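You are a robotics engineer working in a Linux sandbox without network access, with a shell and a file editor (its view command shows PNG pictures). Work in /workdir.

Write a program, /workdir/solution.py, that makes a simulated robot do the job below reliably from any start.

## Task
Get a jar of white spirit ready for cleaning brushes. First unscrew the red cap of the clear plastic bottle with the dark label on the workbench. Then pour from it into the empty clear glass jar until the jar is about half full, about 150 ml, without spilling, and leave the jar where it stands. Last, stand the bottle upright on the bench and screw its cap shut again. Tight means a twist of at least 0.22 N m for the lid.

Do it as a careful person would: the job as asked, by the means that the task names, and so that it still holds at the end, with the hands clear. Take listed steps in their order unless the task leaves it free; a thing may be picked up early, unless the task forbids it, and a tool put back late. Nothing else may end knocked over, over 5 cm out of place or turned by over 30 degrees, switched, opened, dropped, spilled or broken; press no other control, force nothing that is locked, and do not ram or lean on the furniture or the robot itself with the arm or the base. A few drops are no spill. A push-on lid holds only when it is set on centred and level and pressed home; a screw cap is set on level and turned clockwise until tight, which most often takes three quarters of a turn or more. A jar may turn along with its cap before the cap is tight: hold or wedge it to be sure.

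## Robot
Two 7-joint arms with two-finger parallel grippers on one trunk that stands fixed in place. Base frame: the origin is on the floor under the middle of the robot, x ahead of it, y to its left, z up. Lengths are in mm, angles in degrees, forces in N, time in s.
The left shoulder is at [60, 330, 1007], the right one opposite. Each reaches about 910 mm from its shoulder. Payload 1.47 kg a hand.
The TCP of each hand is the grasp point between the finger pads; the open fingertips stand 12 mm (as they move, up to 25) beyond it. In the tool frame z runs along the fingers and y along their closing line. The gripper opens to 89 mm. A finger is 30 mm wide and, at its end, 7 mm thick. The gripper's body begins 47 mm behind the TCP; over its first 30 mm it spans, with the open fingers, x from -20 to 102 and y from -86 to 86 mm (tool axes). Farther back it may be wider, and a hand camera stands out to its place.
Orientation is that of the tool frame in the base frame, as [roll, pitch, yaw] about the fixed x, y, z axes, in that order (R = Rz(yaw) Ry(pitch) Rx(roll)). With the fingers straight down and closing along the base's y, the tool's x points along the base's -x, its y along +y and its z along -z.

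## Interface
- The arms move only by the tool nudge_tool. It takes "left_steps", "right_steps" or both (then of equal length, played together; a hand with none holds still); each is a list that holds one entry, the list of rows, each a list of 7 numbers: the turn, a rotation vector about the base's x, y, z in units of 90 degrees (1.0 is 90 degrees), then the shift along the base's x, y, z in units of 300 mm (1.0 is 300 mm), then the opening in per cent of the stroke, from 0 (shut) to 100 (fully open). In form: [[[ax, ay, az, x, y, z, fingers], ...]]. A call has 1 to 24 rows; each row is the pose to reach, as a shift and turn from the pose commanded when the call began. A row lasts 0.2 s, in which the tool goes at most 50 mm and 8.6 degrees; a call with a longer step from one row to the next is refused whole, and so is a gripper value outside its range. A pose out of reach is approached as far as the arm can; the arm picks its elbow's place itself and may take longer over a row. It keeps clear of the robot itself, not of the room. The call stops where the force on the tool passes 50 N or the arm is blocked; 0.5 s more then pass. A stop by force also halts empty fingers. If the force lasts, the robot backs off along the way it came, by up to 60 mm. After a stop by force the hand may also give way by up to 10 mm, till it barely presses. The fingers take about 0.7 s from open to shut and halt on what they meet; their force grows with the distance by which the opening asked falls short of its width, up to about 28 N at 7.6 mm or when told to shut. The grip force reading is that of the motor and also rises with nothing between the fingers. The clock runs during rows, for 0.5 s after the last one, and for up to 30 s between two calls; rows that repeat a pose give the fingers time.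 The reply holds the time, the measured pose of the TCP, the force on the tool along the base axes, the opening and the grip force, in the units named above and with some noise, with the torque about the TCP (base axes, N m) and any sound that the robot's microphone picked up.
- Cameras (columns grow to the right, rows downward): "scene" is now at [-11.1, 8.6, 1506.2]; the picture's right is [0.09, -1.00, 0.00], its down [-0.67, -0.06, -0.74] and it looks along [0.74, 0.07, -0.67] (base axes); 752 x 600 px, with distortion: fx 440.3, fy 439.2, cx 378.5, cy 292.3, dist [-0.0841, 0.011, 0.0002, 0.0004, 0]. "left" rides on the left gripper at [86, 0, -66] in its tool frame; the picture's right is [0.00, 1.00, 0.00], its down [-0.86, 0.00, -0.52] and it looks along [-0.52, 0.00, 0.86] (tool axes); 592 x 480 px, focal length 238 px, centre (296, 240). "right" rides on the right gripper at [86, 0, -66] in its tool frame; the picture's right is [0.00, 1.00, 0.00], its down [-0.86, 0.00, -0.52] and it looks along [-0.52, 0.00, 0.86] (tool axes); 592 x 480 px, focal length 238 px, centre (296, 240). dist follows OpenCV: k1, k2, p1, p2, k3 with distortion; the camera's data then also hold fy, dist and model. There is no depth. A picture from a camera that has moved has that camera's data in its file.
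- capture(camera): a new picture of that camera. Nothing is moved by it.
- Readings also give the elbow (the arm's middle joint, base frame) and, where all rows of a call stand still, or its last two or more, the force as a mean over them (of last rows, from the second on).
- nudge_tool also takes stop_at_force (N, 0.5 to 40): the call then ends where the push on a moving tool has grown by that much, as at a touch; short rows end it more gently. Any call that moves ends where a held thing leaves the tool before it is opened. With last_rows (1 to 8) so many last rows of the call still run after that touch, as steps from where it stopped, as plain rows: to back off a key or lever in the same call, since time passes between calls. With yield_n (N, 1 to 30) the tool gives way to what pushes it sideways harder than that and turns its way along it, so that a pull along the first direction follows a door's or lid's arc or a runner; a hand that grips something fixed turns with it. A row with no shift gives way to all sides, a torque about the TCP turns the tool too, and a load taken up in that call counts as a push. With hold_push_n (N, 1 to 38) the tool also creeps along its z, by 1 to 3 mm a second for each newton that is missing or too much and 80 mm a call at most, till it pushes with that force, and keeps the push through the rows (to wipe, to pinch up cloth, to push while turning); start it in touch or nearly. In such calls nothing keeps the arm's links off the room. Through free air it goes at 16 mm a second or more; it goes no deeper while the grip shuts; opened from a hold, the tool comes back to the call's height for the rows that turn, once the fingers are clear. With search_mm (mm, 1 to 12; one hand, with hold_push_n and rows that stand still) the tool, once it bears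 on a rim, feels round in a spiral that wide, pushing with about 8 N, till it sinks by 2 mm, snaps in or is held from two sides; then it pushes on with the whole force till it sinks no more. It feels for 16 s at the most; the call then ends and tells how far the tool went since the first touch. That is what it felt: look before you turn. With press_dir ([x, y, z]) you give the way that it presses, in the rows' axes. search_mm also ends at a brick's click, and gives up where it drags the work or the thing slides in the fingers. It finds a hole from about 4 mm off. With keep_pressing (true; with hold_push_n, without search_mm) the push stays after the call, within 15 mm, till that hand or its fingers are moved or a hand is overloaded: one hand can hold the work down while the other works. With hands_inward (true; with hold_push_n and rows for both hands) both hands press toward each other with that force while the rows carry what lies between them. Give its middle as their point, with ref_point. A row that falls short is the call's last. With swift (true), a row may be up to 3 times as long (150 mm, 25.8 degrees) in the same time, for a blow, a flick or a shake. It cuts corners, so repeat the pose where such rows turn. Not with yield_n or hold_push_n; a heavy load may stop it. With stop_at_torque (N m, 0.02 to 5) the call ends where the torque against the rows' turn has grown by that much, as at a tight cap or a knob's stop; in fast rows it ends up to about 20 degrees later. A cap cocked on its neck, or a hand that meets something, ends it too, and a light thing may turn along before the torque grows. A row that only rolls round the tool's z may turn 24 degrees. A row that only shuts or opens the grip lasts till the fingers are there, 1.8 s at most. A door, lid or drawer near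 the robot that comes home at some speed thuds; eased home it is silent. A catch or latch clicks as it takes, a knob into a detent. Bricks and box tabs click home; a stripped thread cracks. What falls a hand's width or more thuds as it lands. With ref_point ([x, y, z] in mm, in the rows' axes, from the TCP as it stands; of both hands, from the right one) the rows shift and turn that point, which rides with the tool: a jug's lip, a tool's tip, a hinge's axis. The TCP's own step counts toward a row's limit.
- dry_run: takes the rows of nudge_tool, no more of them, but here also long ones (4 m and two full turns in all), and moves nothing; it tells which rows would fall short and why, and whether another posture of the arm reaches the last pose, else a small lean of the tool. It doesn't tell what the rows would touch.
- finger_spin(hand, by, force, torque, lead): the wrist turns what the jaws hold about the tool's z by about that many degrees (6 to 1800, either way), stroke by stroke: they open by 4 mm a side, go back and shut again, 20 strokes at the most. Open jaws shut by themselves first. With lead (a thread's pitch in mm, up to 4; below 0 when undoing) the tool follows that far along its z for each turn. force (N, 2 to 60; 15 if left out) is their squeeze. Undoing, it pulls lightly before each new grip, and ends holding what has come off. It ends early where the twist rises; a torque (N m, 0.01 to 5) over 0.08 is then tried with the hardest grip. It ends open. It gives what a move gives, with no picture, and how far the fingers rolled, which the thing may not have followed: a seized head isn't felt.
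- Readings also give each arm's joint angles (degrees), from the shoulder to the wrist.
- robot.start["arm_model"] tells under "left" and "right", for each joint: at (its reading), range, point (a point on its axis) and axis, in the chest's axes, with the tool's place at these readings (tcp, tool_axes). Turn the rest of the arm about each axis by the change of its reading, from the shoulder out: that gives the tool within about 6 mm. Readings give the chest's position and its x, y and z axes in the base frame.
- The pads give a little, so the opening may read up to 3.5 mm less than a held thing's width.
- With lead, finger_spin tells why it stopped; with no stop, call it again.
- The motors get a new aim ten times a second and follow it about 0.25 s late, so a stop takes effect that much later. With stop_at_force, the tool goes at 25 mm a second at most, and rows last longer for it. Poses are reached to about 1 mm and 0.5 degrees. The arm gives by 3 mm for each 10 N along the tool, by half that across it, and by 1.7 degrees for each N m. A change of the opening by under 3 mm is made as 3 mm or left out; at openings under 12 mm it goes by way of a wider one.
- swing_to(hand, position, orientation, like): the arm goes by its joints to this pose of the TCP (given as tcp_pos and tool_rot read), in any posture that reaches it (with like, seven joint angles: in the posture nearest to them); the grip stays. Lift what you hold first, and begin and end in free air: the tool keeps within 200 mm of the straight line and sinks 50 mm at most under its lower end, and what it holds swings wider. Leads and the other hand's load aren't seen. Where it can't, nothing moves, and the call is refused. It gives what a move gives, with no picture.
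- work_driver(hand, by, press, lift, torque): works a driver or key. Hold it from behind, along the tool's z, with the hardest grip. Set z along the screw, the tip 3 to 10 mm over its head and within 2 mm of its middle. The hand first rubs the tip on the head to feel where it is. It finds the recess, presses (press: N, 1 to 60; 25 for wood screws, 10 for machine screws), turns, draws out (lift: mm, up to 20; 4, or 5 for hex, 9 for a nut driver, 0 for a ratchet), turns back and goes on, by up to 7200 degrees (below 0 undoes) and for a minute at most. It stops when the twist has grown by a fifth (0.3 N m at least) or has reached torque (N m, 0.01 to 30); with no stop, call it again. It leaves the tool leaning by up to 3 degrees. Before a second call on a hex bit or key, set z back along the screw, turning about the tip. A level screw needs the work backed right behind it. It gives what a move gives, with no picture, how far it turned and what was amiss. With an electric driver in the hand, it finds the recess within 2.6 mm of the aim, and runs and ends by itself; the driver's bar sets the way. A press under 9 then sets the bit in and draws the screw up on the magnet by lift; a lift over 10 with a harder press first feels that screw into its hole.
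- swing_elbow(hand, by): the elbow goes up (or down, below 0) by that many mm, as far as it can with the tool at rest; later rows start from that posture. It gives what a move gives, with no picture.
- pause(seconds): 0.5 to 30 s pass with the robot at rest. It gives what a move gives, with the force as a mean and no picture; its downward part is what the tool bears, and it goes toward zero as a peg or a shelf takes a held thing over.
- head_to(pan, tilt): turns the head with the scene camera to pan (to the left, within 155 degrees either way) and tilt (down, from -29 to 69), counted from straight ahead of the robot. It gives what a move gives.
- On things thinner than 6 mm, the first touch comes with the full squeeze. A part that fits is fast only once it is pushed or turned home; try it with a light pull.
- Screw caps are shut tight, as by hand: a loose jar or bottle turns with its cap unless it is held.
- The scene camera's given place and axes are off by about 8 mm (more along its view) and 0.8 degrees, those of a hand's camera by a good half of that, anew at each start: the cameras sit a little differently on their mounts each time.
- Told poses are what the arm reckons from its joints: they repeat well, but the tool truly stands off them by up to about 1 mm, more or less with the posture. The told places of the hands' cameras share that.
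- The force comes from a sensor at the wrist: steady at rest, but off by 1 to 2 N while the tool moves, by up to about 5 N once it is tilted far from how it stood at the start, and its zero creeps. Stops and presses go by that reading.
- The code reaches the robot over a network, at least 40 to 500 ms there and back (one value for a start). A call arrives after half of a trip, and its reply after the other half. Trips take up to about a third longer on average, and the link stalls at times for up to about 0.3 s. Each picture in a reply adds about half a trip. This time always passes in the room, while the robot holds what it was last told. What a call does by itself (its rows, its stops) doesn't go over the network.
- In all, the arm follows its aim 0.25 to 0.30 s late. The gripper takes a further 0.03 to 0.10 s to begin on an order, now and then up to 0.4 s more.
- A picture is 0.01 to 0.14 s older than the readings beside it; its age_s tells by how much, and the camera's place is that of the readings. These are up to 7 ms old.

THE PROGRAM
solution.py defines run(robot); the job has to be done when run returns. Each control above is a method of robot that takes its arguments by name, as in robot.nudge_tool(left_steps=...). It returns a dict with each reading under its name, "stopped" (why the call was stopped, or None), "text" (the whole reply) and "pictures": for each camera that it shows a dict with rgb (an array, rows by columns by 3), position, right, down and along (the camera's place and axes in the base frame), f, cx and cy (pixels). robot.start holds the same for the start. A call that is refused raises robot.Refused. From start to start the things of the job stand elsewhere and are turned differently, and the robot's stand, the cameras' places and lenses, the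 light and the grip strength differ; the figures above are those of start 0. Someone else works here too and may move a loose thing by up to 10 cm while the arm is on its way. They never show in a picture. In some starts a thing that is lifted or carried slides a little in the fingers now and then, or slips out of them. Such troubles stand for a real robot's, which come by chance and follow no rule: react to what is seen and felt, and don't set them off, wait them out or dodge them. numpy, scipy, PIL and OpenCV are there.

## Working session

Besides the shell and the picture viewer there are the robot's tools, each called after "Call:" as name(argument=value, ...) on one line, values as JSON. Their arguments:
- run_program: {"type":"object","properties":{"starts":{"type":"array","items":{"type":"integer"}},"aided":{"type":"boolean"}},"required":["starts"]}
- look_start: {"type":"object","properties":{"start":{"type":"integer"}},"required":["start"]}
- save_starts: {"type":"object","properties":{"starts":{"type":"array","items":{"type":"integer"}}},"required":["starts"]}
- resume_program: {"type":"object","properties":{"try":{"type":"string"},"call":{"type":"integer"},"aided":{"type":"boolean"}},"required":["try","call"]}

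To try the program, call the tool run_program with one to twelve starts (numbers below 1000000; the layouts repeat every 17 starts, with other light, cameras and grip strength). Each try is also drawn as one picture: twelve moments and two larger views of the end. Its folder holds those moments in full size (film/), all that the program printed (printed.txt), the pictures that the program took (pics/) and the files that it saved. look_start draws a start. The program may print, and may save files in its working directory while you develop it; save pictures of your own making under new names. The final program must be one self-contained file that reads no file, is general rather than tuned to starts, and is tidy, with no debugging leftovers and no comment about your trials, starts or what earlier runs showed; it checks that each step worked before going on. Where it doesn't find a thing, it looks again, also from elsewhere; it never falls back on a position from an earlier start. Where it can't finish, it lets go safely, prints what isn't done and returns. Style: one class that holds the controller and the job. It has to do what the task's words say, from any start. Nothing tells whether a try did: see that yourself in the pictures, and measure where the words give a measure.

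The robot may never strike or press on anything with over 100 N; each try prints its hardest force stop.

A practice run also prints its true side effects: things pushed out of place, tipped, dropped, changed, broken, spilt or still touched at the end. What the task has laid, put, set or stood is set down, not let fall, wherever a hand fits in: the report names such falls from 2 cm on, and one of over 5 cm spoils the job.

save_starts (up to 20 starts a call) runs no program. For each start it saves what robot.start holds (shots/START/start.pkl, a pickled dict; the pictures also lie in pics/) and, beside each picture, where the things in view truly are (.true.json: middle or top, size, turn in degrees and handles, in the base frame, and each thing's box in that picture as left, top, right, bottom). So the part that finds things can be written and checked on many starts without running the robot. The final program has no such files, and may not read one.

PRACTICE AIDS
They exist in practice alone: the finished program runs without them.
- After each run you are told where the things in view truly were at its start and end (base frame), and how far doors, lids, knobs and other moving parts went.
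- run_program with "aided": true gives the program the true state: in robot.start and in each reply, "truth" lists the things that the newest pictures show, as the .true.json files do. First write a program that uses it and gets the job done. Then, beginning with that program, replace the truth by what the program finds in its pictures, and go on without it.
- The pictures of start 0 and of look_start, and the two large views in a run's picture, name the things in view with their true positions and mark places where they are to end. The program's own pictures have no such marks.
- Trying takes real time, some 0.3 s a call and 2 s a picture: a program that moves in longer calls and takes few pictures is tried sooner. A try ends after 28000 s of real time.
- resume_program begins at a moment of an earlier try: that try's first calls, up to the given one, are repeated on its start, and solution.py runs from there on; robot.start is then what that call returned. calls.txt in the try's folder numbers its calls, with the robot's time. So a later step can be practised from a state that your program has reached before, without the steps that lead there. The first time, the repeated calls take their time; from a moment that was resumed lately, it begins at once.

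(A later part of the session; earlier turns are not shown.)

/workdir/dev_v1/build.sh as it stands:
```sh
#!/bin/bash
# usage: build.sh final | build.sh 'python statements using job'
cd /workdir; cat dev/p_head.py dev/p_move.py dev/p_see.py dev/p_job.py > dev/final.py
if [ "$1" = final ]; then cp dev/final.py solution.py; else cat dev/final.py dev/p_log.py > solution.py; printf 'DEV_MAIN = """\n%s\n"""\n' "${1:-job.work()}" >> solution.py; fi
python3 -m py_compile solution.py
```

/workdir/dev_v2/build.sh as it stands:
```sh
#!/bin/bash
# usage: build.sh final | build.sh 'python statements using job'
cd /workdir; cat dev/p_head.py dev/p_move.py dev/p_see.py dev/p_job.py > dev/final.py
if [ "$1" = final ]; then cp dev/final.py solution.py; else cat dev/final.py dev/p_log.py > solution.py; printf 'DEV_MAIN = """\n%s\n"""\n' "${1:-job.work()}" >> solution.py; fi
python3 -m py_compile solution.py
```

```bash
cd /workdir && cat dev/p_see.py
```

```text
    # ------------------------------------------------------------------ cameras

    def view_of(self, camera, picture):
        """A picture with its camera's place and axes, corrected for the way it sits on its mount."""
        axes = np.array([picture["right"], picture["down"], picture["along"]], float)
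        shift, twist = self.mounts.get(camera, (np.zeros(3), np.eye(3)))
        return dict(picture, camera=camera, position=picture["position"] + shift @ axes, axes=twist @ axes)

    def look(self, camera):
        return self.view_of(camera, self.call("capture", camera=camera)["pictures"][camera])

    @staticmethod
    def project(view, points):
        local = (points - view["position"]) @ view["axes"].T
        flat = local[..., :2] / np.maximum(local[..., 2:], 1.0)
        if view.get("dist") is not None:
            square = np.minimum((flat ** 2).sum(-1, keepdims=True), 3.0)
            flat = flat * (1 + view["dist"][0] * square + view["dist"][1] * square ** 2)
        return flat * [view["f"], view.get("fy", view["f"])] + [view["cx"] - 0.5, view["cy"] - 0.5]

    def sample(self, view, image, points):
        """The image's values at a two-dimensional array of points; zero outside the picture."""
        pixels = self.project(view, points).astype(np.float32)
        return cv2.remap(image, pixels[..., 0], pixels[..., 1], cv2.INTER_LINEAR)

    def calibrate(self, hand, picture):
        """Find how a hand's camera sits on its mount from the outline of the open fingers."""
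        told = self.view_of(None, picture)
        tcp, tool = self.pose(hand)
        points, ahead = [], []
        for side in (1, -1):
            for first, last, count in FINGER_EDGES:
                piece = np.linspace(first, last, count) * [1, side, 1]
                points.append(piece)
                ahead.append(piece + 0.01 * side * (piece[-1] - piece[0]))
        points, ahead = (tcp + np.vstack(p) @ tool.T for p in (points, ahead))
        along = self.project(told, ahead) - self.project(told, points)
        outward = along[:, ::-1] * [-1, 1] / np.linalg.norm(along, axis=1, keepdims=True)
        red = cv2.GaussianBlur(picture["rgb"][..., 0].astype(np.float32), (0, 0), 0.7)

        def value(pixels):
            return map_coordinates(red, [pixels[..., 1], pixels[..., 0]], order=1, mode="nearest")

        def outline(mount):
            twist = Rotation.from_rotvec(mount[3:], degrees=True).as_matrix()
            return self.project(dict(told, axes=twist @ told["axes"]), points - mount[:3] @ told["axes"])

        steps = np.arange(-18, 18.1, 1.5)
        shifts = np.stack(np.meshgrid(steps, steps, steps), -1).reshape(-1, 3)
        pixels = self.project(told, points - (shifts @ told["axes"])[:, None])
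        outer, inner = value(pixels + 2.5 * outward), value(pixels - 2.5 * outward)
        mount = np.r_[shifts[((outer - inner) / (outer + inner + 20)).mean(1).argmax()], 0, 0, 0]
        offsets = np.arange(-4, 4.01, 0.25)
        for _ in range(2):
            pixels = outline(mount)
            profile = value(pixels[:, None] + offsets[:, None] * outward[:, None])
            slope = np.maximum(np.gradient(profile, axis=1), 0) ** 2 + 1e-6
            edge = pixels + (slope @ offsets / slope.sum(1))[:, None] * outward
            clear = profile[:, -1] > 1.5 * profile[:, 0] + 25
            fit = least_squares(lambda m: np.r_[((outline(m) - edge) * outward).sum(1)[clear], 2 * m[3:]],
                                mount, loss="soft_l1", f_scale=0.5)
            mount = fit.x
        if clear.mean() > 0.7 and np.median(np.abs(fit.fun)) < 0.6:
            self.mounts[hand] = mount[:3], Rotation.from_rotvec(mount[3:], degrees=True).as_matrix()

    # ------------------------------------------------------------------ finding the bottle

    @staticmethod
    def redness(view):
        """How strongly red each pixel is, whatever white glare lies on it; zero away from pure reds."""
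        red, green, blue = cv2.split(cv2.GaussianBlur(view["rgb"].astype(np.float32), (0, 0), 0.6))
        strength = red - green - 0.5 * np.abs(green - blue)
        pure = (strength > 0.17 * red + 10) & (green - blue < 0.42 * (red - green))
        return np.maximum(strength, 0) * cv2.dilate(pure.astype(np.uint8), np.ones((5, 5), np.uint8))

    @staticmethod
    def woodiness(view):
        red, green, blue = cv2.split(cv2.medianBlur(view["rgb"], 3).astype(np.float32))
        wood = (red > 70) & (green > 0.6 * red) & (green < 1.05 * red) & (blue < 0.55 * red)
        return wood.astype(np.float32)

    @staticmethod
    def extents(pixels):
        """How far a set of pixels reaches in each of 16 directions."""
        return (pixels @ circle(16)[:, :2].T).max(0)

    def red_patches(self, view, held=False):
        """The extents of all red patches, each with its edge where the red has faded by half.

        Of a thing in the hand only the broad parts count, not the slivers that show through the bottle's neck.
        """
        red, around = self.redness(view), np.ones((5, 5), np.uint8)
        mask = (red > np.maximum(0.5 * cv2.dilate(red, around), 10)).astype(np.uint8)
        if held:
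            breadth = min(int(0.5 * cv2.distanceTransform(mask, cv2.DIST_L2, 3).max()), 6)
            mask = cv2.morphologyEx(mask, cv2.MORPH_OPEN, np.ones((2 * breadth + 1, 3), np.uint8))
        count, labels = cv2.connectedComponents(cv2.dilate(mask, around))
        pixels, labels = np.argwhere(mask)[:, ::-1], labels[mask > 0]
        return [self.extents(pixels[labels == label]) + 0.9 for label in range(1, count) if (labels == label).sum() >= 40]

    def fit_outline(self, sightings, outline, guess, slack, axes=None):
        """Place a round red thing so that it fits the patches in (view, extents) sightings.

        The guess of its foot may be off by slack along each of the axes, the first of which is the
        thing's own; without them it stands upright. Gives the foot and the misfit.
        """
        axes = facing(0, 0) if axes is None else axes
        shape = np.vstack([height * UP + radius * heading(np.linspace(-half, half, 33) - 90)
                           for height, radius, half in outline]) @ np.roll(axes, -1, axis=1).T
        compass = circle(16)[:, :2]

        def misfits(x):
            parts = []
            for (view, patch), (bloat, *aim) in zip(sightings, x[3:].reshape(-1, 3)):
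                loose = (5.0 if view["camera"] == "scene" else 1.5) * (len(sightings) > 1)
                pixels = np.clip(self.project(view, guess + axes @ x[:3] + shape), -0.9, view["rgb"].shape[1::-1])
                parts.append(self.extents(pixels) + 0.5 * bloat + loose * compass @ aim - patch)
            return np.concatenate(parts)

        x = np.zeros(3 + 3 * len(sightings))
        for loss in ("linear", "soft_l1"):
            x = least_squares(lambda x: np.r_[misfits(x), x[:3] / slack, x[3:]], x, loss=loss, f_scale=0.7).x
        size = np.mean([patch[0] + patch[8] for _, patch in sightings])
        return guess + axes @ x[:3], np.sqrt(np.mean(misfits(x) ** 2)) / (0.5 + 0.015 * size)

    def spot_red(self, view, outline, guess, slack, axes=None):
        """The foot of a round red thing within twice the slack of a guess, and its sighting; or two Nones."""
        best, least = (None, None), 1.5
        for patch in self.red_patches(view, held=axes is not None):
            foot, misfit = self.fit_outline([(view, patch)], outline, guess, np.array(slack), axes)
            if misfit < least and np.linalg.norm(foot - guess) < 2 * max(slack):
                best, least = (foot, (view, patch)), misfit
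        return best

    def shows_label(self, view, foot):
        """Whether something other than bare bench stands where the bottle's label would be."""
        points = foot + np.linspace(50, 120, 15)[None, :, None] * UP
        return self.sample(view, self.woodiness(view), points).mean() < 0.4

    def search_bottle(self, views):
        """The foot of a capped bottle that at least two of the views agree on, or None."""
        found = []
        for view in views:
            for patch in self.red_patches(view):
                ray = np.r_[((patch[0] - patch[8]) / 2 - view["cx"]) / view["f"],
                            ((patch[4] - patch[12]) / 2 - view["cy"]) / view["f"], 1] @ view["axes"]
                cap = view["position"] + ray * view["f"] * CAP_WIDTH / (patch[:8] + patch[8:]).min()
                foot, misfit = self.fit_outline([(view, patch)], CAPPED_OUTLINE, cap - 232 * UP, 300)
                if misfit < 1.5 and self.shows_label(view, foot):
                    found.append((view, patch, foot, misfit))
        best, best_score = None, 1.0
        for _, _, foot, _ in found:
            near = {id(v): (v, p) for v, p, f, _ in sorted(found, key=lambda s: -s[3])
                    if np.linalg.norm(f - foot) < 0.2 * np.linalg.norm(f - v["position"])}
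            foot, misfit = self.fit_outline(list(near.values()), CAPPED_OUTLINE, foot, 300)
            if misfit < 1.5 and len(near) - misfit / 2 > best_score and span(foot) < 1100:
                best, best_score = foot, len(near) - misfit / 2
        return best

    # ------------------------------------------------------------------ finding the jar and the bench

    def level_grid(self, middle, half_x, half_y, step, height):
        x, y = np.meshgrid(np.arange(-half_x, half_x + 0.1, step), np.arange(-half_y, half_y + 0.1, step))
        return np.stack([x + middle[0], y + middle[1], np.full_like(x, self.bench + height)], -1)

    def rim_scores(self, view, grid):
        """How clearly a thin dark ring of the rim's size shows on bare bench round each grid point."""
        step = grid[0, 1, 0] - grid[0, 0, 0]
        grey = view["rgb"][..., :2].mean(-1, dtype=np.float32)
        light = cv2.GaussianBlur(np.log(self.sample(view, grey, grid) + 10), (0, 0), 1.5 / step)
        wood = self.sample(view, self.woodiness(view), grid)

        def at(image, offset):
            shift = np.array([[1, 0, -offset[0] / step], [0, 1, -offset[1] / step]])
            return cv2.warpAffine(image, shift, image.shape[::-1])

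        lines = []
        for way in circle(24):
            inner, outer = (RIM_RADIUS - 7) * way, (RIM_RADIUS + 7) * way
            dip = np.minimum(at(light, inner), at(light, outer)) - at(light, RIM_RADIUS * way)
            lines.append(np.tanh(np.maximum(dip, 0) / 0.15) * at(wood, inner) * at(wood, outer))
        return np.mean(lines, axis=0)

    def spot_jar(self, view, near, reach):
        """The jar's foot within reach of a point and how clearly it shows, from one view."""
        grid = self.level_grid(near, reach + 42, reach + 42, 1.0, RIM_HEIGHT)
        scores = cv2.GaussianBlur(self.rim_scores(view, grid), (0, 0), 1.0)[42:-42, 42:-42]
        return grid[42:-42, 42:-42].reshape(-1, 3)[scores.argmax()] - RIM_HEIGHT * UP, scores.max()

    def track_jar(self, view, slack):
        """Where this view shows the jar, or None. Follows the jar if it has moved by more than slack."""
        for reach, least in ((130, 0.33), (14, 0.18)):
            foot, score = self.spot_jar(view, self.jar, reach)
            if score > least:
                if span(foot - self.jar) > slack:
                    self.jar = foot
                return foot
        return None

    def aim_scene_camera(self, view, reach):
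        """Turn the head's camera on its mount so that it sees the jar where a hand's camera does."""
        foot, score = self.spot_jar(view, self.jar, reach)
        if score > 0.3:
            seen, true = (view["axes"] @ (p + RIM_HEIGHT * UP - view["position"]) for p in (foot, self.jar))
            twist = Rotation.align_vectors([seen], [true])[0].as_matrix()
            self.mounts["scene"] = np.zeros(3), twist @ self.mounts.get("scene", (0, np.eye(3)))[1]
        return score > 0.3

    def search_jar(self, views):
        """The jar's foot anywhere within the arms' reach, or None."""
        grid = self.level_grid((720, 0), 380, 760, 2.0, RIM_HEIGHT)
        votes = np.zeros(grid.shape[:2], np.float32)
        for view in views:
            width = 45 if view["camera"] == "scene" else 11
            votes += cv2.dilate(np.maximum(self.rim_scores(view, grid) - 0.1, 0), np.ones((width, width), np.uint8))
        near = grid.reshape(-1, 3)[cv2.blur(votes, (9, 9)).argmax()]
        foot, score = max((self.spot_jar(view, near, 25) for view in views if view["camera"] != "scene"),
                          key=lambda spot: spot[1])
        return foot if score > 0.33 else None

    def shows_wall(self, view, foot):
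        """Whether the white arms leave this view of the jar's near wall free, with some room to spare."""
        arc = (JAR_RADIUS + 10) * heading(bearing(view["position"] - foot) + np.arange(-60, 61, 10))
        white = (view["rgb"][..., 2] > 0.7 * view["rgb"][..., 0]).astype(np.float32)
        return self.sample(view, white, foot + arc + np.arange(0, 70, 8)[:, None, None] * UP).mean() < 0.03

    def seen_amount(self, view, foot, expected):
        """The millilitres in the jar, from the dark near edge of the liquid's surface, or None.

        The farther an edge lies from the expected amount, the clearer it has to be.
        """
        light = np.log(cv2.GaussianBlur(view["rgb"][..., 0].astype(np.float32), (0, 0), 0.6) + 10)
        levels = np.arange(JAR_FLOOR + 3, 82, 0.5)
        amounts = (levels - JAR_FLOOR) * np.pi * JAR_INNER_RADIUS ** 2 / 1000
        arc = JAR_INNER_RADIUS * heading(bearing(view["position"] - foot) + np.arange(-40, 41, 5))
        below, above = (self.sample(view, light, foot + arc + (levels[:, None, None] + gap) * UP) for gap in (-2, 2))
        contrast = np.clip(below - above, -0.1, 0.12).mean(1)
        scores = contrast - 0.0007 * np.maximum(np.abs(amounts - expected) - 15, 0)
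        best = scores.argmax()
        if scores[best] < 0.04:
            return None
        edge = np.maximum(contrast - 0.6 * contrast[best], 0) * (np.abs(levels - levels[best]) < 4)
        return np.average(amounts, weights=edge)

    def map_bench(self, views):
        """Work out how far each point lies from the bench's edge and from other things on it."""
        grid = self.level_grid((700, -50), 350, 550, 5.0, 0)
        wood = np.max([cv2.blur(self.sample(view, self.woodiness(view), grid), (5, 5)) for view in views], axis=0)
        bare = (wood > 0.5) | (span(grid - self.bottle) < 45) | (span(grid - self.jar) < 45)
        room = 5.0 * cv2.distanceTransform(np.pad(bare, 1).astype(np.uint8), cv2.DIST_L2, 5)[1:-1, 1:-1]
        self.spots, self.room = grid[::2, ::2].reshape(-1, 3), room[::2, ::2].ravel()
```

```bash
cd /workdir && cat dev/p_job.py
```

```text
    # ------------------------------------------------------------------ getting hold of the bottle

    def survey(self, views):
        """Find the bottle, the jar and the bare bench, looking from more places while one is missing."""
        for lookout in [None] + LOOKOUTS:
            if lookout:
                self.swing("right", *lookout[0])
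                self.call("head_to", pan=lookout[1][0], tilt=lookout[1][1])
            views = views + [self.look("right"), self.look("scene")]
            bottle = self.search_bottle(views)
            if bottle is not None:
                self.bottle, self.bench = bottle, bottle[2]
                self.jar = self.search_jar(views)
                if self.jar is not None:
                    if "scene" not in self.mounts:
                        self.aim_scene_camera(next(view for view in views if view["camera"] == "scene"), 70)
                    return self.map_bench(views)
        raise RuntimeError("the bottle and the jar were not both found")

    def look_around(self):
        """Set the cameras right, bring the arms into their working postures and survey the bench."""
        pictures = self.state["pictures"]
        for hand in HANDS:
            self.calibrate(hand, pictures[hand])
        views = [self.view_of(camera, picture) for camera, picture in pictures.items()]
        for hand in HANDS:
            position, tool = self.aims[hand]
            self.move(hand, (np.array([position[0], READY[hand][0][1], 1230]), tool))
        for hand in HANDS:
            self.swing(hand, *READY[hand])
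            if hand not in self.mounts:
                self.calibrate(hand, self.call("capture", camera=hand)["pictures"][hand])
        self.survey(views)

    def check_bottle(self, hand, height_slack=0.3):
        """Look for the capped bottle near where it stood. Gives the sighting and how far it has moved."""
        view = self.look(hand)
        self.track_jar(view, 25)
        foot, sighting = self.spot_red(view, CAPPED_OUTLINE, self.bottle, (height_slack, 100, 100))
        if foot is None:
            raise RuntimeError("the bottle is not where it was")
        moved, self.bottle, self.bench = span(foot - self.bottle), foot, foot[2]
        return sighting, moved

    def workroom(self, feet):
        """For places of the bottle: the margin by which both hands can work there, and the left's azimuth."""
        left, right = (span(feet - self.shoulders[hand]) for hand in HANDS)
        beside_jar = self.jar + 250 * heading(bearing(self.jar - self.shoulders["left"]) + 100)
        pouring_room = passing_distance(self.jar, beside_jar, feet) - 170
        reach = np.min([left - 690, 838 - left, right - 400, 622 - right, pouring_room], axis=0)
        swerves = np.array([0, -6, 6, -12, 12])
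        azimuths = bearing(feet - self.shoulders["left"])[:, None] + swerves
        lane = passing_distance(feet[:, None], feet[:, None] - 420 * heading(azimuths), self.jar) - 150
        best = (np.minimum(lane, 25) - 0.1 * np.abs(swerves)).argmax(1)
        each = np.arange(len(feet))
        return np.minimum(reach, lane[each, best]), azimuths[each, best]

    def choose_station(self):
        """The nearest bare place where both hands can work on the bottle."""
        margins = np.minimum(self.workroom(self.spots)[0], self.room - 50)
        if margins.max() < 0:
            raise RuntimeError("there is no free place on the bench that both hands reach")
        best = (span(self.spots - self.bottle) - 100 * np.minimum(margins, 22)).argmin()
        return np.r_[self.spots[best, :2], self.bench]

    def way_round_jar(self, hand, reach, station):
        """A point by which the bottle can be carried low over bare bench to the station."""
        corners = self.spots[(self.room > 50) & (span(self.spots - self.shoulders[hand]) < reach)]
        gaps = np.minimum(*(passing_distance(end, corners, self.jar) for end in (self.bottle, station)))
        lengths = span(corners - self.bottle) + span(corners - station) + 0.05 * span(corners - station)
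        wanted = min(BOTTLE_RADIUS + JAR_RADIUS + 45, span(self.bottle - self.jar) - 1)
        return np.r_[corners[(lengths + 100 * np.maximum(wanted - gaps, 0)).argmin(), :2], self.bench]

    def fetch_bottle(self):
        """Carry the bottle by its cap, just over the bench, to where both hands can work on it."""
        hand = "right" if span(self.bottle - self.shoulders["right"]) < 885 else "left"
        reach = max(span(self.bottle - self.shoulders[hand]) + 15, 700 if hand == "right" else 850)
        pitch = np.interp(reach, (700, 850, 900), (55, 35, 20))

        def at(foot, back=0.0, lift=0.0):
            tool = facing(bearing(foot - self.shoulders[hand]), pitch)
            return foot + (CAP_GRIP + lift) * UP - back * tool[:, 2], tool

        self.openings[hand] = 100.0
        self.travel(hand, at(self.bottle, back=130), 290)
        if self.check_bottle(hand, 8)[1] > 25:
            return
        self.move(hand, at(self.bottle, back=55))
        if self.check_bottle(hand, 3)[1] > 12:
            return self.move(hand, self.shifted(hand, 70 * UP))
        self.move(hand, at(self.bottle), speed=100)
        self.grip(hand, 0.0)
        if not self.holds(hand, CAP_WIDTH):
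            raise RuntimeError("the fingers missed the cap")
        self.track_jar(self.look("scene"), 25)
        station = self.choose_station()
        corner = self.way_round_jar(hand, reach, station)
        self.carried[hand] = CAP_GRIP
        self.move(hand, at(self.bottle, lift=18), speed=60)
        self.move(hand, at(corner, lift=18), at(station, lift=18), speed=130, turning=20)
        self.set_down(hand)
        self.bottle = station
        self.grip(hand, 100.0)
        self.move(hand, at(station, back=50, lift=50))
        if hand == "left":
            self.swing(hand, *READY[hand])

    def over_bottle(self, height):
        """The right hand's pose straight above its grip on the cap."""
        return self.bottle + (CAP_GRIP + height) * UP, facing(bearing(self.bottle - self.shoulders["right"]), 90)

    def at_body(self, back=0.0, lift=0.0):
        """The left hand's pose level with its grip on the bottle's body."""
        tool = facing(self.azimuth, 0)
        return self.bottle + (BOTTLE_HEIGHT + lift) * UP - back * tool[:, 2] - tool @ self.mouth, tool

    def sight_jar(self):
        """Take a close look at the jar with the right camera, and aim the head's camera by it."""
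        for _ in range(3):
            line = self.jar - self.shoulders["right"]
            position = self.jar + 300 * UP - max(220, span(line) - 735) * heading(bearing(line))
            self.travel("right", (position, facing(bearing(line), 45)), 300)
            seen = self.track_jar(self.look("right"), 0) is not None
            self.travel("right", self.over_bottle(70), 300)
            if not seen:
                raise RuntimeError("the jar is not where it was")
            if self.aim_scene_camera(self.look("scene"), 35):
                return

    def grip_body(self):
        """Take the capped bottle's body with the left hand, unless it turns out to stand elsewhere."""
        self.travel("right", self.over_bottle(70), 310)
        if self.check_bottle("right", 3)[1] > 30:
            return
        self.sight_jar()
        from_above, moved = self.check_bottle("right", 3)
        margins, azimuths = self.workroom(self.bottle[None])
        if moved > 30 or margins[0] < 0:
            return
        self.azimuth = azimuths[0]
        self.move("left", self.at_body(back=150, lift=130), self.at_body(back=110))
        from_beside, moved = self.check_bottle("left", 5)
        if moved < 15:
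            self.bottle = self.fit_outline([from_above, from_beside], CAPPED_OUTLINE, self.bottle, 50)[0]
            self.bench = self.jar[2] = self.bottle[2]
            self.move("left", self.at_body(back=55), speed=150)
            if self.check_bottle("right")[1] < 8:
                self.move("left", self.at_body(), speed=90)
                self.empty_force = self.load()
                self.grip("left", 0.0)
                if not self.holds("left", 2 * BOTTLE_RADIUS):
                    raise RuntimeError("the fingers missed the bottle")
                return
        self.withdraw("left")

    def take_bottle(self):
        """Get the bottle into the left hand at a place where the right hand reaches its cap from above."""
        for _ in range(8):
            try:
                if self.workroom(self.bottle[None])[0][0] < 0:
                    self.fetch_bottle()
                else:
                    self.grip_body()
            except RuntimeError as trouble:
                print(f"Looking again, as {trouble}.")
                for hand in HANDS[::-1]:
                    self.withdraw(hand)
                self.survey([])
            if self.holds("left", 2 * BOTTLE_RADIUS):
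                return
        raise RuntimeError("the bottle could not be taken")

    def withdraw(self, hand):
        """Set down what the hand carries, let go, back out and return to the waiting pose."""
        if self.carried[hand] and self.state[f"{hand}_grip_width"] > 20:
            if self.carried[hand] == BODY_GRIP and self.tilt > 5:
                raise RuntimeError("the bottle would fall over if it were let go")
            self.set_down(hand)
        self.carried[hand] = None
        self.grip(hand, max(self.openings[hand], 100.0 if hand == "left" else CAP_OPENING))
        position, tool = self.aims[hand]
        if position[2] < self.bench + 275:
            self.move(hand, (position - 70 * tool[:, 2], tool), speed=150)
        if hand == "right":
            self.roll_wrist(hand, POSTURES[hand][6])
        self.openings[hand] = 100.0
        self.travel(hand, (np.array(READY[hand][0], float), facing(*READY[hand][1:])), 310)

    # ------------------------------------------------------------------ the cap

    def cap_offset(self, view):
        """Where the held cap sits in the right tool's frame."""
        position, tool = self.pose("right")
        axes = tool[:, ::-1] * [-1, 1, 1]
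        foot, _ = self.spot_red(view, CAP_OUTLINE, position - CAP_GRIP * axes[:, 0], (8, 1, 8), axes)
        return None if foot is None else (foot + CAP_GRIP * axes[:, 0] - position) @ tool

    def grip_cap(self):
        """Come down on the cap with the right hand, centred by its own camera, and shut the fingers."""
        self.openings["right"] = CAP_OPENING
        self.move("right", self.over_bottle(35))
        self.check_bottle("right")
        self.move("right", self.over_bottle(25), self.over_bottle(0), speed=80)
        self.grip("right", 0.0)
        if not self.holds("right", CAP_WIDTH):
            raise RuntimeError("the fingers missed the cap")

    def spin_cap(self, by, **options):
        reply = self.call("finger_spin", hand="right", by=by, lead=float(np.sign(by) * THREAD_LEAD), **options)
        self.aims["right"] = self.pose("right")
        if self.state["right_finger_force"] < 5:
            self.openings["right"] = CAP_OPENING
        return reply

    def cap_height(self):
        """Look at the neck past the open fingers. Gives how far the cap stands over its closed place, or None."""
        self.openings["right"] = CAP_OPENING
        self.move("right", (self.over_bottle(45)[0], self.aims["right"][1]), speed=100)
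        self.roll_wrist("right", POSTURES["right"][6])
        foot, _ = self.spot_red(self.look("right"), CAPPED_OUTLINE, self.bottle, (12, 3, 3))
        return None if foot is None or foot[2] < self.bottle[2] - 6 else foot[2] - self.bottle[2]

    def unscrew(self):
        """Turn the cap off its thread and lift it. Gives the hand's place as the cap came free."""
        for _ in range(3):
            if "come off" in (self.spin_cap(-720, force=40)["stopped"] or ""):
                seated, tool = self.aims["right"]
                self.carried["right"] = LOOSE_GRIP
                if not self.move("right", (seated + 12 * UP, tool), speed=25, stop_at_force=8):
                    self.move("right", (seated + 45 * UP, tool), speed=100)
                    return seated
                self.carried["right"] = None
                self.move("right", (seated, tool), speed=25)
        raise RuntimeError("the cap does not come off")

    def uncap(self):
        """Take the cap off and note the way back onto the neck."""
        for _ in range(3):
            self.grip_cap()
            seated = self.unscrew()
            self.find_neck()
            self.cap_way = seated - self.bottle, self.aims["right"][1], self.state["right_joint angles"][6]
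            if self.holds("right", CAP_WIDTH):
                offset = self.cap_offset(self.look("right"))
                self.cap_in_hand = np.zeros(3) if offset is None else offset
                return
            if self.cap_height() is None:
                return
        raise RuntimeError("the cap keeps slipping back onto the neck")

    def seat_cap(self, search):
        """Set the held cap on the neck, feeling for the way in if it lands on the lip. Tells whether it sits."""
        offset, tool, wrist = self.cap_way
        self.roll_wrist("right", wrist)
        in_hand = self.cap_offset(self.look("right"))
        seated = self.bottle + offset - (0 if in_hand is None else tool @ (in_hand - self.cap_in_hand))
        self.move("right", (seated + 30 * UP, tool), (seated + 15 * UP, tool), speed=80)
        self.move("right", (seated - 6 * UP, tool), speed=10, stop_at_force=3)
        if self.holds("right", CAP_WIDTH) and self.aims["right"][0][2] > seated[2] + 4:
            self.move("right", wait=0.6, hold_push_n=8, search_mm=search)
        if not self.holds("right", CAP_WIDTH) or self.aims["right"][0][2] > seated[2] + 5:
            self.move("right", (seated + 45 * UP, tool), speed=60)
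            return False
        self.carried["right"] = None
        self.grip("right", CAP_OPENING)
        self.move("right", (self.bottle + offset, tool), speed=60)
        return True

    def screw_cap(self):
        """Turn the seated cap tight. Tells whether it has gone all the way down its thread."""
        rolled = 0.0
        for _ in range(2):
            reply = self.spin_cap(720, force=30, torque=TIGHT_TORQUE)
            rolled += reply["fingers rolled"]
            if reply["stopped"]:
                break
        height = self.cap_height()
        return "torque asked for" in (reply["stopped"] or "") and rolled > 180 and height is not None and height < 5

    def regain_cap(self):
        """Get the cap into the right hand again, from the neck or from the bench."""
        if self.cap_height() is not None:
            return self.uncap()
        raise RuntimeError("the cap is lost")

    def recap(self):
        """Put the cap back on and screw it tight, starting afresh where it doesn't go home."""
        for search in (4, 6, 8, 8):
            if not self.holds("right", CAP_WIDTH):
                self.regain_cap()
            self.find_neck()
            if self.seat_cap(search) and self.screw_cap():
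                return
        raise RuntimeError("the cap does not screw home")

    # ------------------------------------------------------------------ pouring

    @staticmethod
    def spilling_tilt(amount):
        """The tilt at which so many millilitres just reach the bottle's lip."""
        tilts, heights = np.arange(30.0, 100.0), np.arange(2.5, BOTTLE_HEIGHT)
        radii = np.interp(heights, *BOTTLE_INSIDE.T)
        surface = BOTTLE_INSIDE[-1, 1] - (BOTTLE_HEIGHT - heights) / np.tan(np.radians(tilts))[:, None]
        chord = np.clip(surface / radii, -1, 1)
        held = (radii ** 2 * (np.arccos(chord) - chord * np.sqrt(1 - chord ** 2))).sum(1) / 1000
        return np.interp(amount, held[::-1], tilts[::-1])

    def find_mouth(self):
        """See with the left camera how the open bottle sits in the fingers. Tells whether it was seen."""
        position, tool = self.pose("left")
        guess = position + tool @ self.mouth - BOTTLE_HEIGHT * tool[:, 0]
        foot, _ = self.spot_red(self.look("left"), RING_OUTLINE, guess, (20, 3, 15), tool)
        if foot is None or abs((foot - position) @ tool[:, 2]) > 20:
            return False
        self.mouth = (foot + BOTTLE_HEIGHT * tool[:, 0] - position) @ tool
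        return True

    def find_neck(self):
        """Take the standing bottle's place from where the left camera sees its mouth."""
        if not (self.find_mouth() or self.find_mouth()):
            print("The bottle's neck is not seen; going by the left hand's grip on it.")
        position, tool = self.pose("left")
        self.bottle = position + tool @ self.mouth - BOTTLE_HEIGHT * UP

    @property
    def tilt(self):
        return np.degrees(np.arccos(np.clip(self.aims["left"][1][2, 0], -1, 1)))

    def pour_pose(self, tilt):
        """The left hand's pose with the bottle rolled to its right by tilt and the lip on its way to the jar."""
        azimuth, slant = self.pour_way
        roll, onward = turn(heading(azimuth), tilt), heading(azimuth - 90)
        tool = roll @ facing(azimuth - slant, 0)
        rise, short = (np.interp(tilt, LIP_PATH[:, 0], LIP_PATH[:, column]) for column in (1, 2))
        lip = self.jar + (JAR_HEIGHT + rise) * UP - short * onward
        return lip - tool @ self.mouth - LIP_RADIUS * roll @ onward, tool

    def plan_pour(self):
        """Choose a way of pouring that the left arm can follow to the end."""
        line = self.jar - self.shoulders["left"]
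        square = bearing(line) + np.degrees(np.arcsin(135 / span(line)))
        for swerve, slant in ((0, 22), (-15, 22), (15, 30), (0, 10), (-30, 15), (25, 35)):
            self.pour_way = square + swerve, slant
            if self.reaches("left", *map(self.pour_pose, (0, 20, 40, 60, 75, 90, 100))):
                return
        raise RuntimeError("the jar is out of the left hand's reach")

    def tilt_to(self, tilt, turning=25.0):
        tilts = np.linspace(self.tilt, tilt, 2 + int(abs(tilt - self.tilt) / (0.98 * ROW_SECONDS * turning)))[1:]
        self.move("left", *map(self.pour_pose, tilts), speed=150, turning=turning)

    def right_bottle(self):
        if not self.holds("left", 2 * BOTTLE_RADIUS):
            raise RuntimeError("the bottle has slipped out of the fingers")
        if self.tilt > 1:
            self.tilt_to(0)

    def lift_bottle(self):
        """Take the open bottle out from under the cap and lift it clear of the jar."""
        self.carried["left"] = BODY_GRIP
        self.move("left", self.at_body(lift=15), speed=60)
        self.move("left", self.at_body(back=110, lift=15), self.at_body(back=150, lift=JAR_HEIGHT + 40), speed=130)
        self.contents = (self.load() - self.empty_force - BOTTLE_NEWTONS) / NEWTONS_PER_ML

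    def watch_jar(self):
        """A camera with a free view of the jar, and the jar's foot as that camera sees it."""
        view = self.look("scene")
        foot = self.track_jar(view, 12)
        if foot is not None and self.shows_wall(view, foot):
            return "scene", foot
        position, tool = self.aims["right"]
        way = bearing(tool[:, 0]) - bearing(self.jar - position) + 130
        self.roll_wrist("right", (self.state["right_joint angles"][6] + way + 170) % 360 - 170)
        closer = self.track_jar(self.look("right"), 20)
        return ("scene", foot) if closer is None else ("right", closer)

    def approach_jar(self, ready):
        """Tilt the bottle up to the jar in stages, starting again if the jar moves. Gives what watch_jar gives."""
        for _ in range(4):
            self.right_bottle()
            planned = self.jar
            self.plan_pour()
            self.move("left", self.pour_pose(0), speed=200, turning=25)
            for tilt, turning in ((min(ready - 15, 40), 25), (ready, 15)):
                self.find_mouth()
                self.track_jar(self.look("scene"), 12)
                if span(self.jar - planned) < 30:
                    self.tilt_to(tilt, turning)
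            if span(self.jar - planned) < 30:
                self.find_mouth()
                camera, foot = self.watch_jar()
                if foot is not None and span(self.jar - planned) < 30:
                    return camera, foot
        raise RuntimeError("the jar is not seen to stand under the bottle's lip")

    def fill(self, camera, foot, first):
        """Tilt on in small steps while watching the level, and back as it comes to the mark. Gives the last tilt."""
        self.tilt_to(first, turning=10)
        before, first_load = self.amount, self.load()

        def gauge(expected):
            weighed = before + (first_load + self.state["left_contact_force"][2]) / NEWTONS_PER_ML
            expected = max(expected, weighed - 45)
            seen = self.seen_amount(self.look(camera), foot, expected)
            return expected if seen is None else seen

        amounts, gain = [before] * 2, 0.0
        while self.amount + 1.1 * gain < TARGET_ML and self.tilt < 108 and len(amounts) < 70:
            wanted = np.clip((TARGET_ML - self.amount) / 5, 6, 16)
            self.tilt_to(self.tilt + np.clip((2 * wanted - gain) / ML_PER_DEGREE, 0, 1))
            self.amount = gauge(self.amount + 0.9 * gain)
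            amounts.append(self.amount)
            gain = max(amounts[-1] - amounts[-3], 0) / 2
        last = self.tilt
        self.tilt_to(last - 12)
        self.call("pause", seconds=1)
        self.amount = gauge(self.amount + 0.6 * gain)
        return last

    def pour(self):
        """Bring the bottle to the jar and pour until the jar holds the amount."""
        tilt = self.spilling_tilt(self.contents - self.amount)
        camera, foot = self.approach_jar(tilt - 2)
        for _ in range(3):
            tilt = self.fill(camera, foot, tilt - 1)
            if self.amount > TARGET_ML - TOLERANCE_ML:
                return
        raise RuntimeError(f"only about {self.amount:.0f} ml came out of the bottle")

    def return_bottle(self):
        """Right the bottle and bring it back to just short of its place under the cap."""
        self.right_bottle()
        self.track_jar(self.look("scene"), 25)
        if self.workroom(self.bottle[None])[0][0] < -15:
            self.bottle = self.choose_station()
            self.azimuth = self.workroom(self.bottle[None])[1][0]
            self.move("right", (self.over_bottle(53)[0], self.aims["right"][1]), speed=120)
        self.move("left", self.at_body(back=150, lift=JAR_HEIGHT + 45), speed=200, turning=25)

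    def stand_bottle(self):
        """Stand the open bottle under the cap, let it settle, and hold it again."""
        self.find_mouth()
        self.move("left", self.at_body(back=110, lift=18), self.at_body(lift=18), speed=130)
        self.set_down("left")
        self.grip("left", 100.0)
        self.find_neck()
        self.mouth = MOUTH_IN_HAND
        self.move("left", self.at_body(), speed=60)
        self.grip("left", 0.0)
        if not self.holds("left", 2 * BOTTLE_RADIUS):
            raise RuntimeError("the bottle is not between the fingers")

    # ------------------------------------------------------------------ the job

    def attempt(self, what, step, tries=1):
        """Carry out a step of the job, and say so if it fails. Tells whether it worked."""
        for left in reversed(range(tries)):
            try:
                step()
                return True
            except (RuntimeError, self.robot.Refused) as trouble:
                print(f"{'Trying again' if left else 'Not done'}: {what}, as {trouble}.")
        return False

    def work(self):
        poured = closed = False
        if (self.attempt("finding the things", self.look_around) and self.attempt("taking the bottle", self.take_bottle)
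                and self.attempt("unscrewing the cap", self.uncap)):
            poured = (self.attempt("lifting the bottle", self.lift_bottle)
                      and self.attempt("pouring", self.pour, tries=2))
            closed = (self.attempt("bringing the bottle back", self.return_bottle, tries=3)
                      and self.attempt("standing the bottle", self.stand_bottle)
                      and self.attempt("closing the bottle", self.recap, tries=2))
        for hand in HANDS[::-1]:
            self.attempt(f"clearing the {hand} hand", lambda: self.withdraw(hand), tries=2)
        print(f"The job is {'done' if poured and closed else 'not done'}. The jar holds about {self.amount:.0f} ml.")


def run(robot):
    warnings.filterwarnings("ignore", message="Gimbal lock")
    WhiteSpiritJob(robot).work()
```

```bash
cd /workdir && cat dev/p_log.py && dev/build.sh && python3 dev/mock.py 2>&1 | grep -c "job is done"
```

```text
# ---- development logging (not part of the final program)
import time as _time, pickle as _pickle
np.set_printoptions(precision=1, suppress=True, linewidth=250)
class Logged(WhiteSpiritJob):
    n = 0
    def call(self, name, **kw):
        t0 = _time.time(); before = self.state.get("time", 0); self.n += 1
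        try: r = super().call(name, **kw)
        except Exception as e:
            self.n -= 1; print("REFUSED", name, e); raise
        hand = kw.get("hand") or next((h for h in HANDS if f"{h}_steps" in kw), "left" if name == "pause" else None)
        s = self.state; line = f"#{self.n} [{_time.time()-t0:.0f}s] t={s['time']} {name} {hand or kw.get('camera','')}"
        if name == "dry_run": line += " " + r["text"][-300:].replace("\n", " | ")
        elif hand:
            line += f" p={s[hand+'_tcp_pos']} F={r.get(hand+'_mean force') or s[hand+'_contact_force']} w={s['left_grip_width']}/{s['right_grip_width']} q={np.round(s[hand+'_joint angles']).astype(int).tolist()}"
            extra = {k: v for k, v in r.items() if not k.startswith(("left_", "right_", "chest", "head", "stopped")) and k not in ("text", "pictures", "truth", "time") and "joints allow" not in k}
            if r["stopped"]: line += " STOP: " + r["stopped"].split("; the commanded")[0]
            if extra: line += f" {extra}"
        if r.get("truth") and name == "capture":
            line += " TRUE " + " ".join(f"{t['name'][-6:].strip()}={[int(v) for v in t['centre']]}/{t.get('tilt')}" for t in r["truth"] if t['name'][-3:] in ('tle', 'jar', 'lid'))
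        print(line, flush=True); return r
def _trace(name, show):
    def f(self, *a, **k):
        r = getattr(WhiteSpiritJob, name)(self, *a, **k); print("   ", name, show(self, r), flush=True); return r
    setattr(Logged, name, f)
_trace("survey", lambda s, r: (s.bottle, s.jar, list(s.mounts)))
_trace("check_bottle", lambda s, r: (s.bottle, round(float(r[1]), 1)))
_trace("grip_body", lambda s, r: (s.bottle, s.azimuth))
_trace("track_jar", lambda s, r: (r, s.jar))
_trace("aim_scene_camera", lambda s, r: bool(r))
_trace("find_neck", lambda s, r: s.bottle)
_trace("lift_bottle", lambda s, r: (round(s.contents), round(float(s.spilling_tilt(s.contents)), 1)))
_trace("find_mouth", lambda s, r: (bool(r), s.mouth))
_trace("plan_pour", lambda s, r: s.pour_way)
for _n in ("choose_station", "way_round_jar", "cap_offset", "watch_jar"): _trace(_n, lambda s, r: r)
_trace("seen_amount", lambda s, r: (r if r is None else round(float(r), 1), "tilt", round(float(s.tilt), 1)))
_trace("fill", lambda s, r: (round(float(s.amount), 1), r))
_trace("cap_height", lambda s, r: r)
_trace("seat_cap", lambda s, r: r)
_trace("screw_cap", lambda s, r: r)
_trace("shows_wall", lambda s, r: bool(r))
def run(robot):
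    warnings.filterwarnings("ignore", message="Gimbal lock")
    print("real start", _time.strftime("%H:%M:%S")); job = Logged(robot)
    exec(DEV_MAIN)
    print("real end", _time.strftime("%H:%M:%S"), " " * 1500)
17
```

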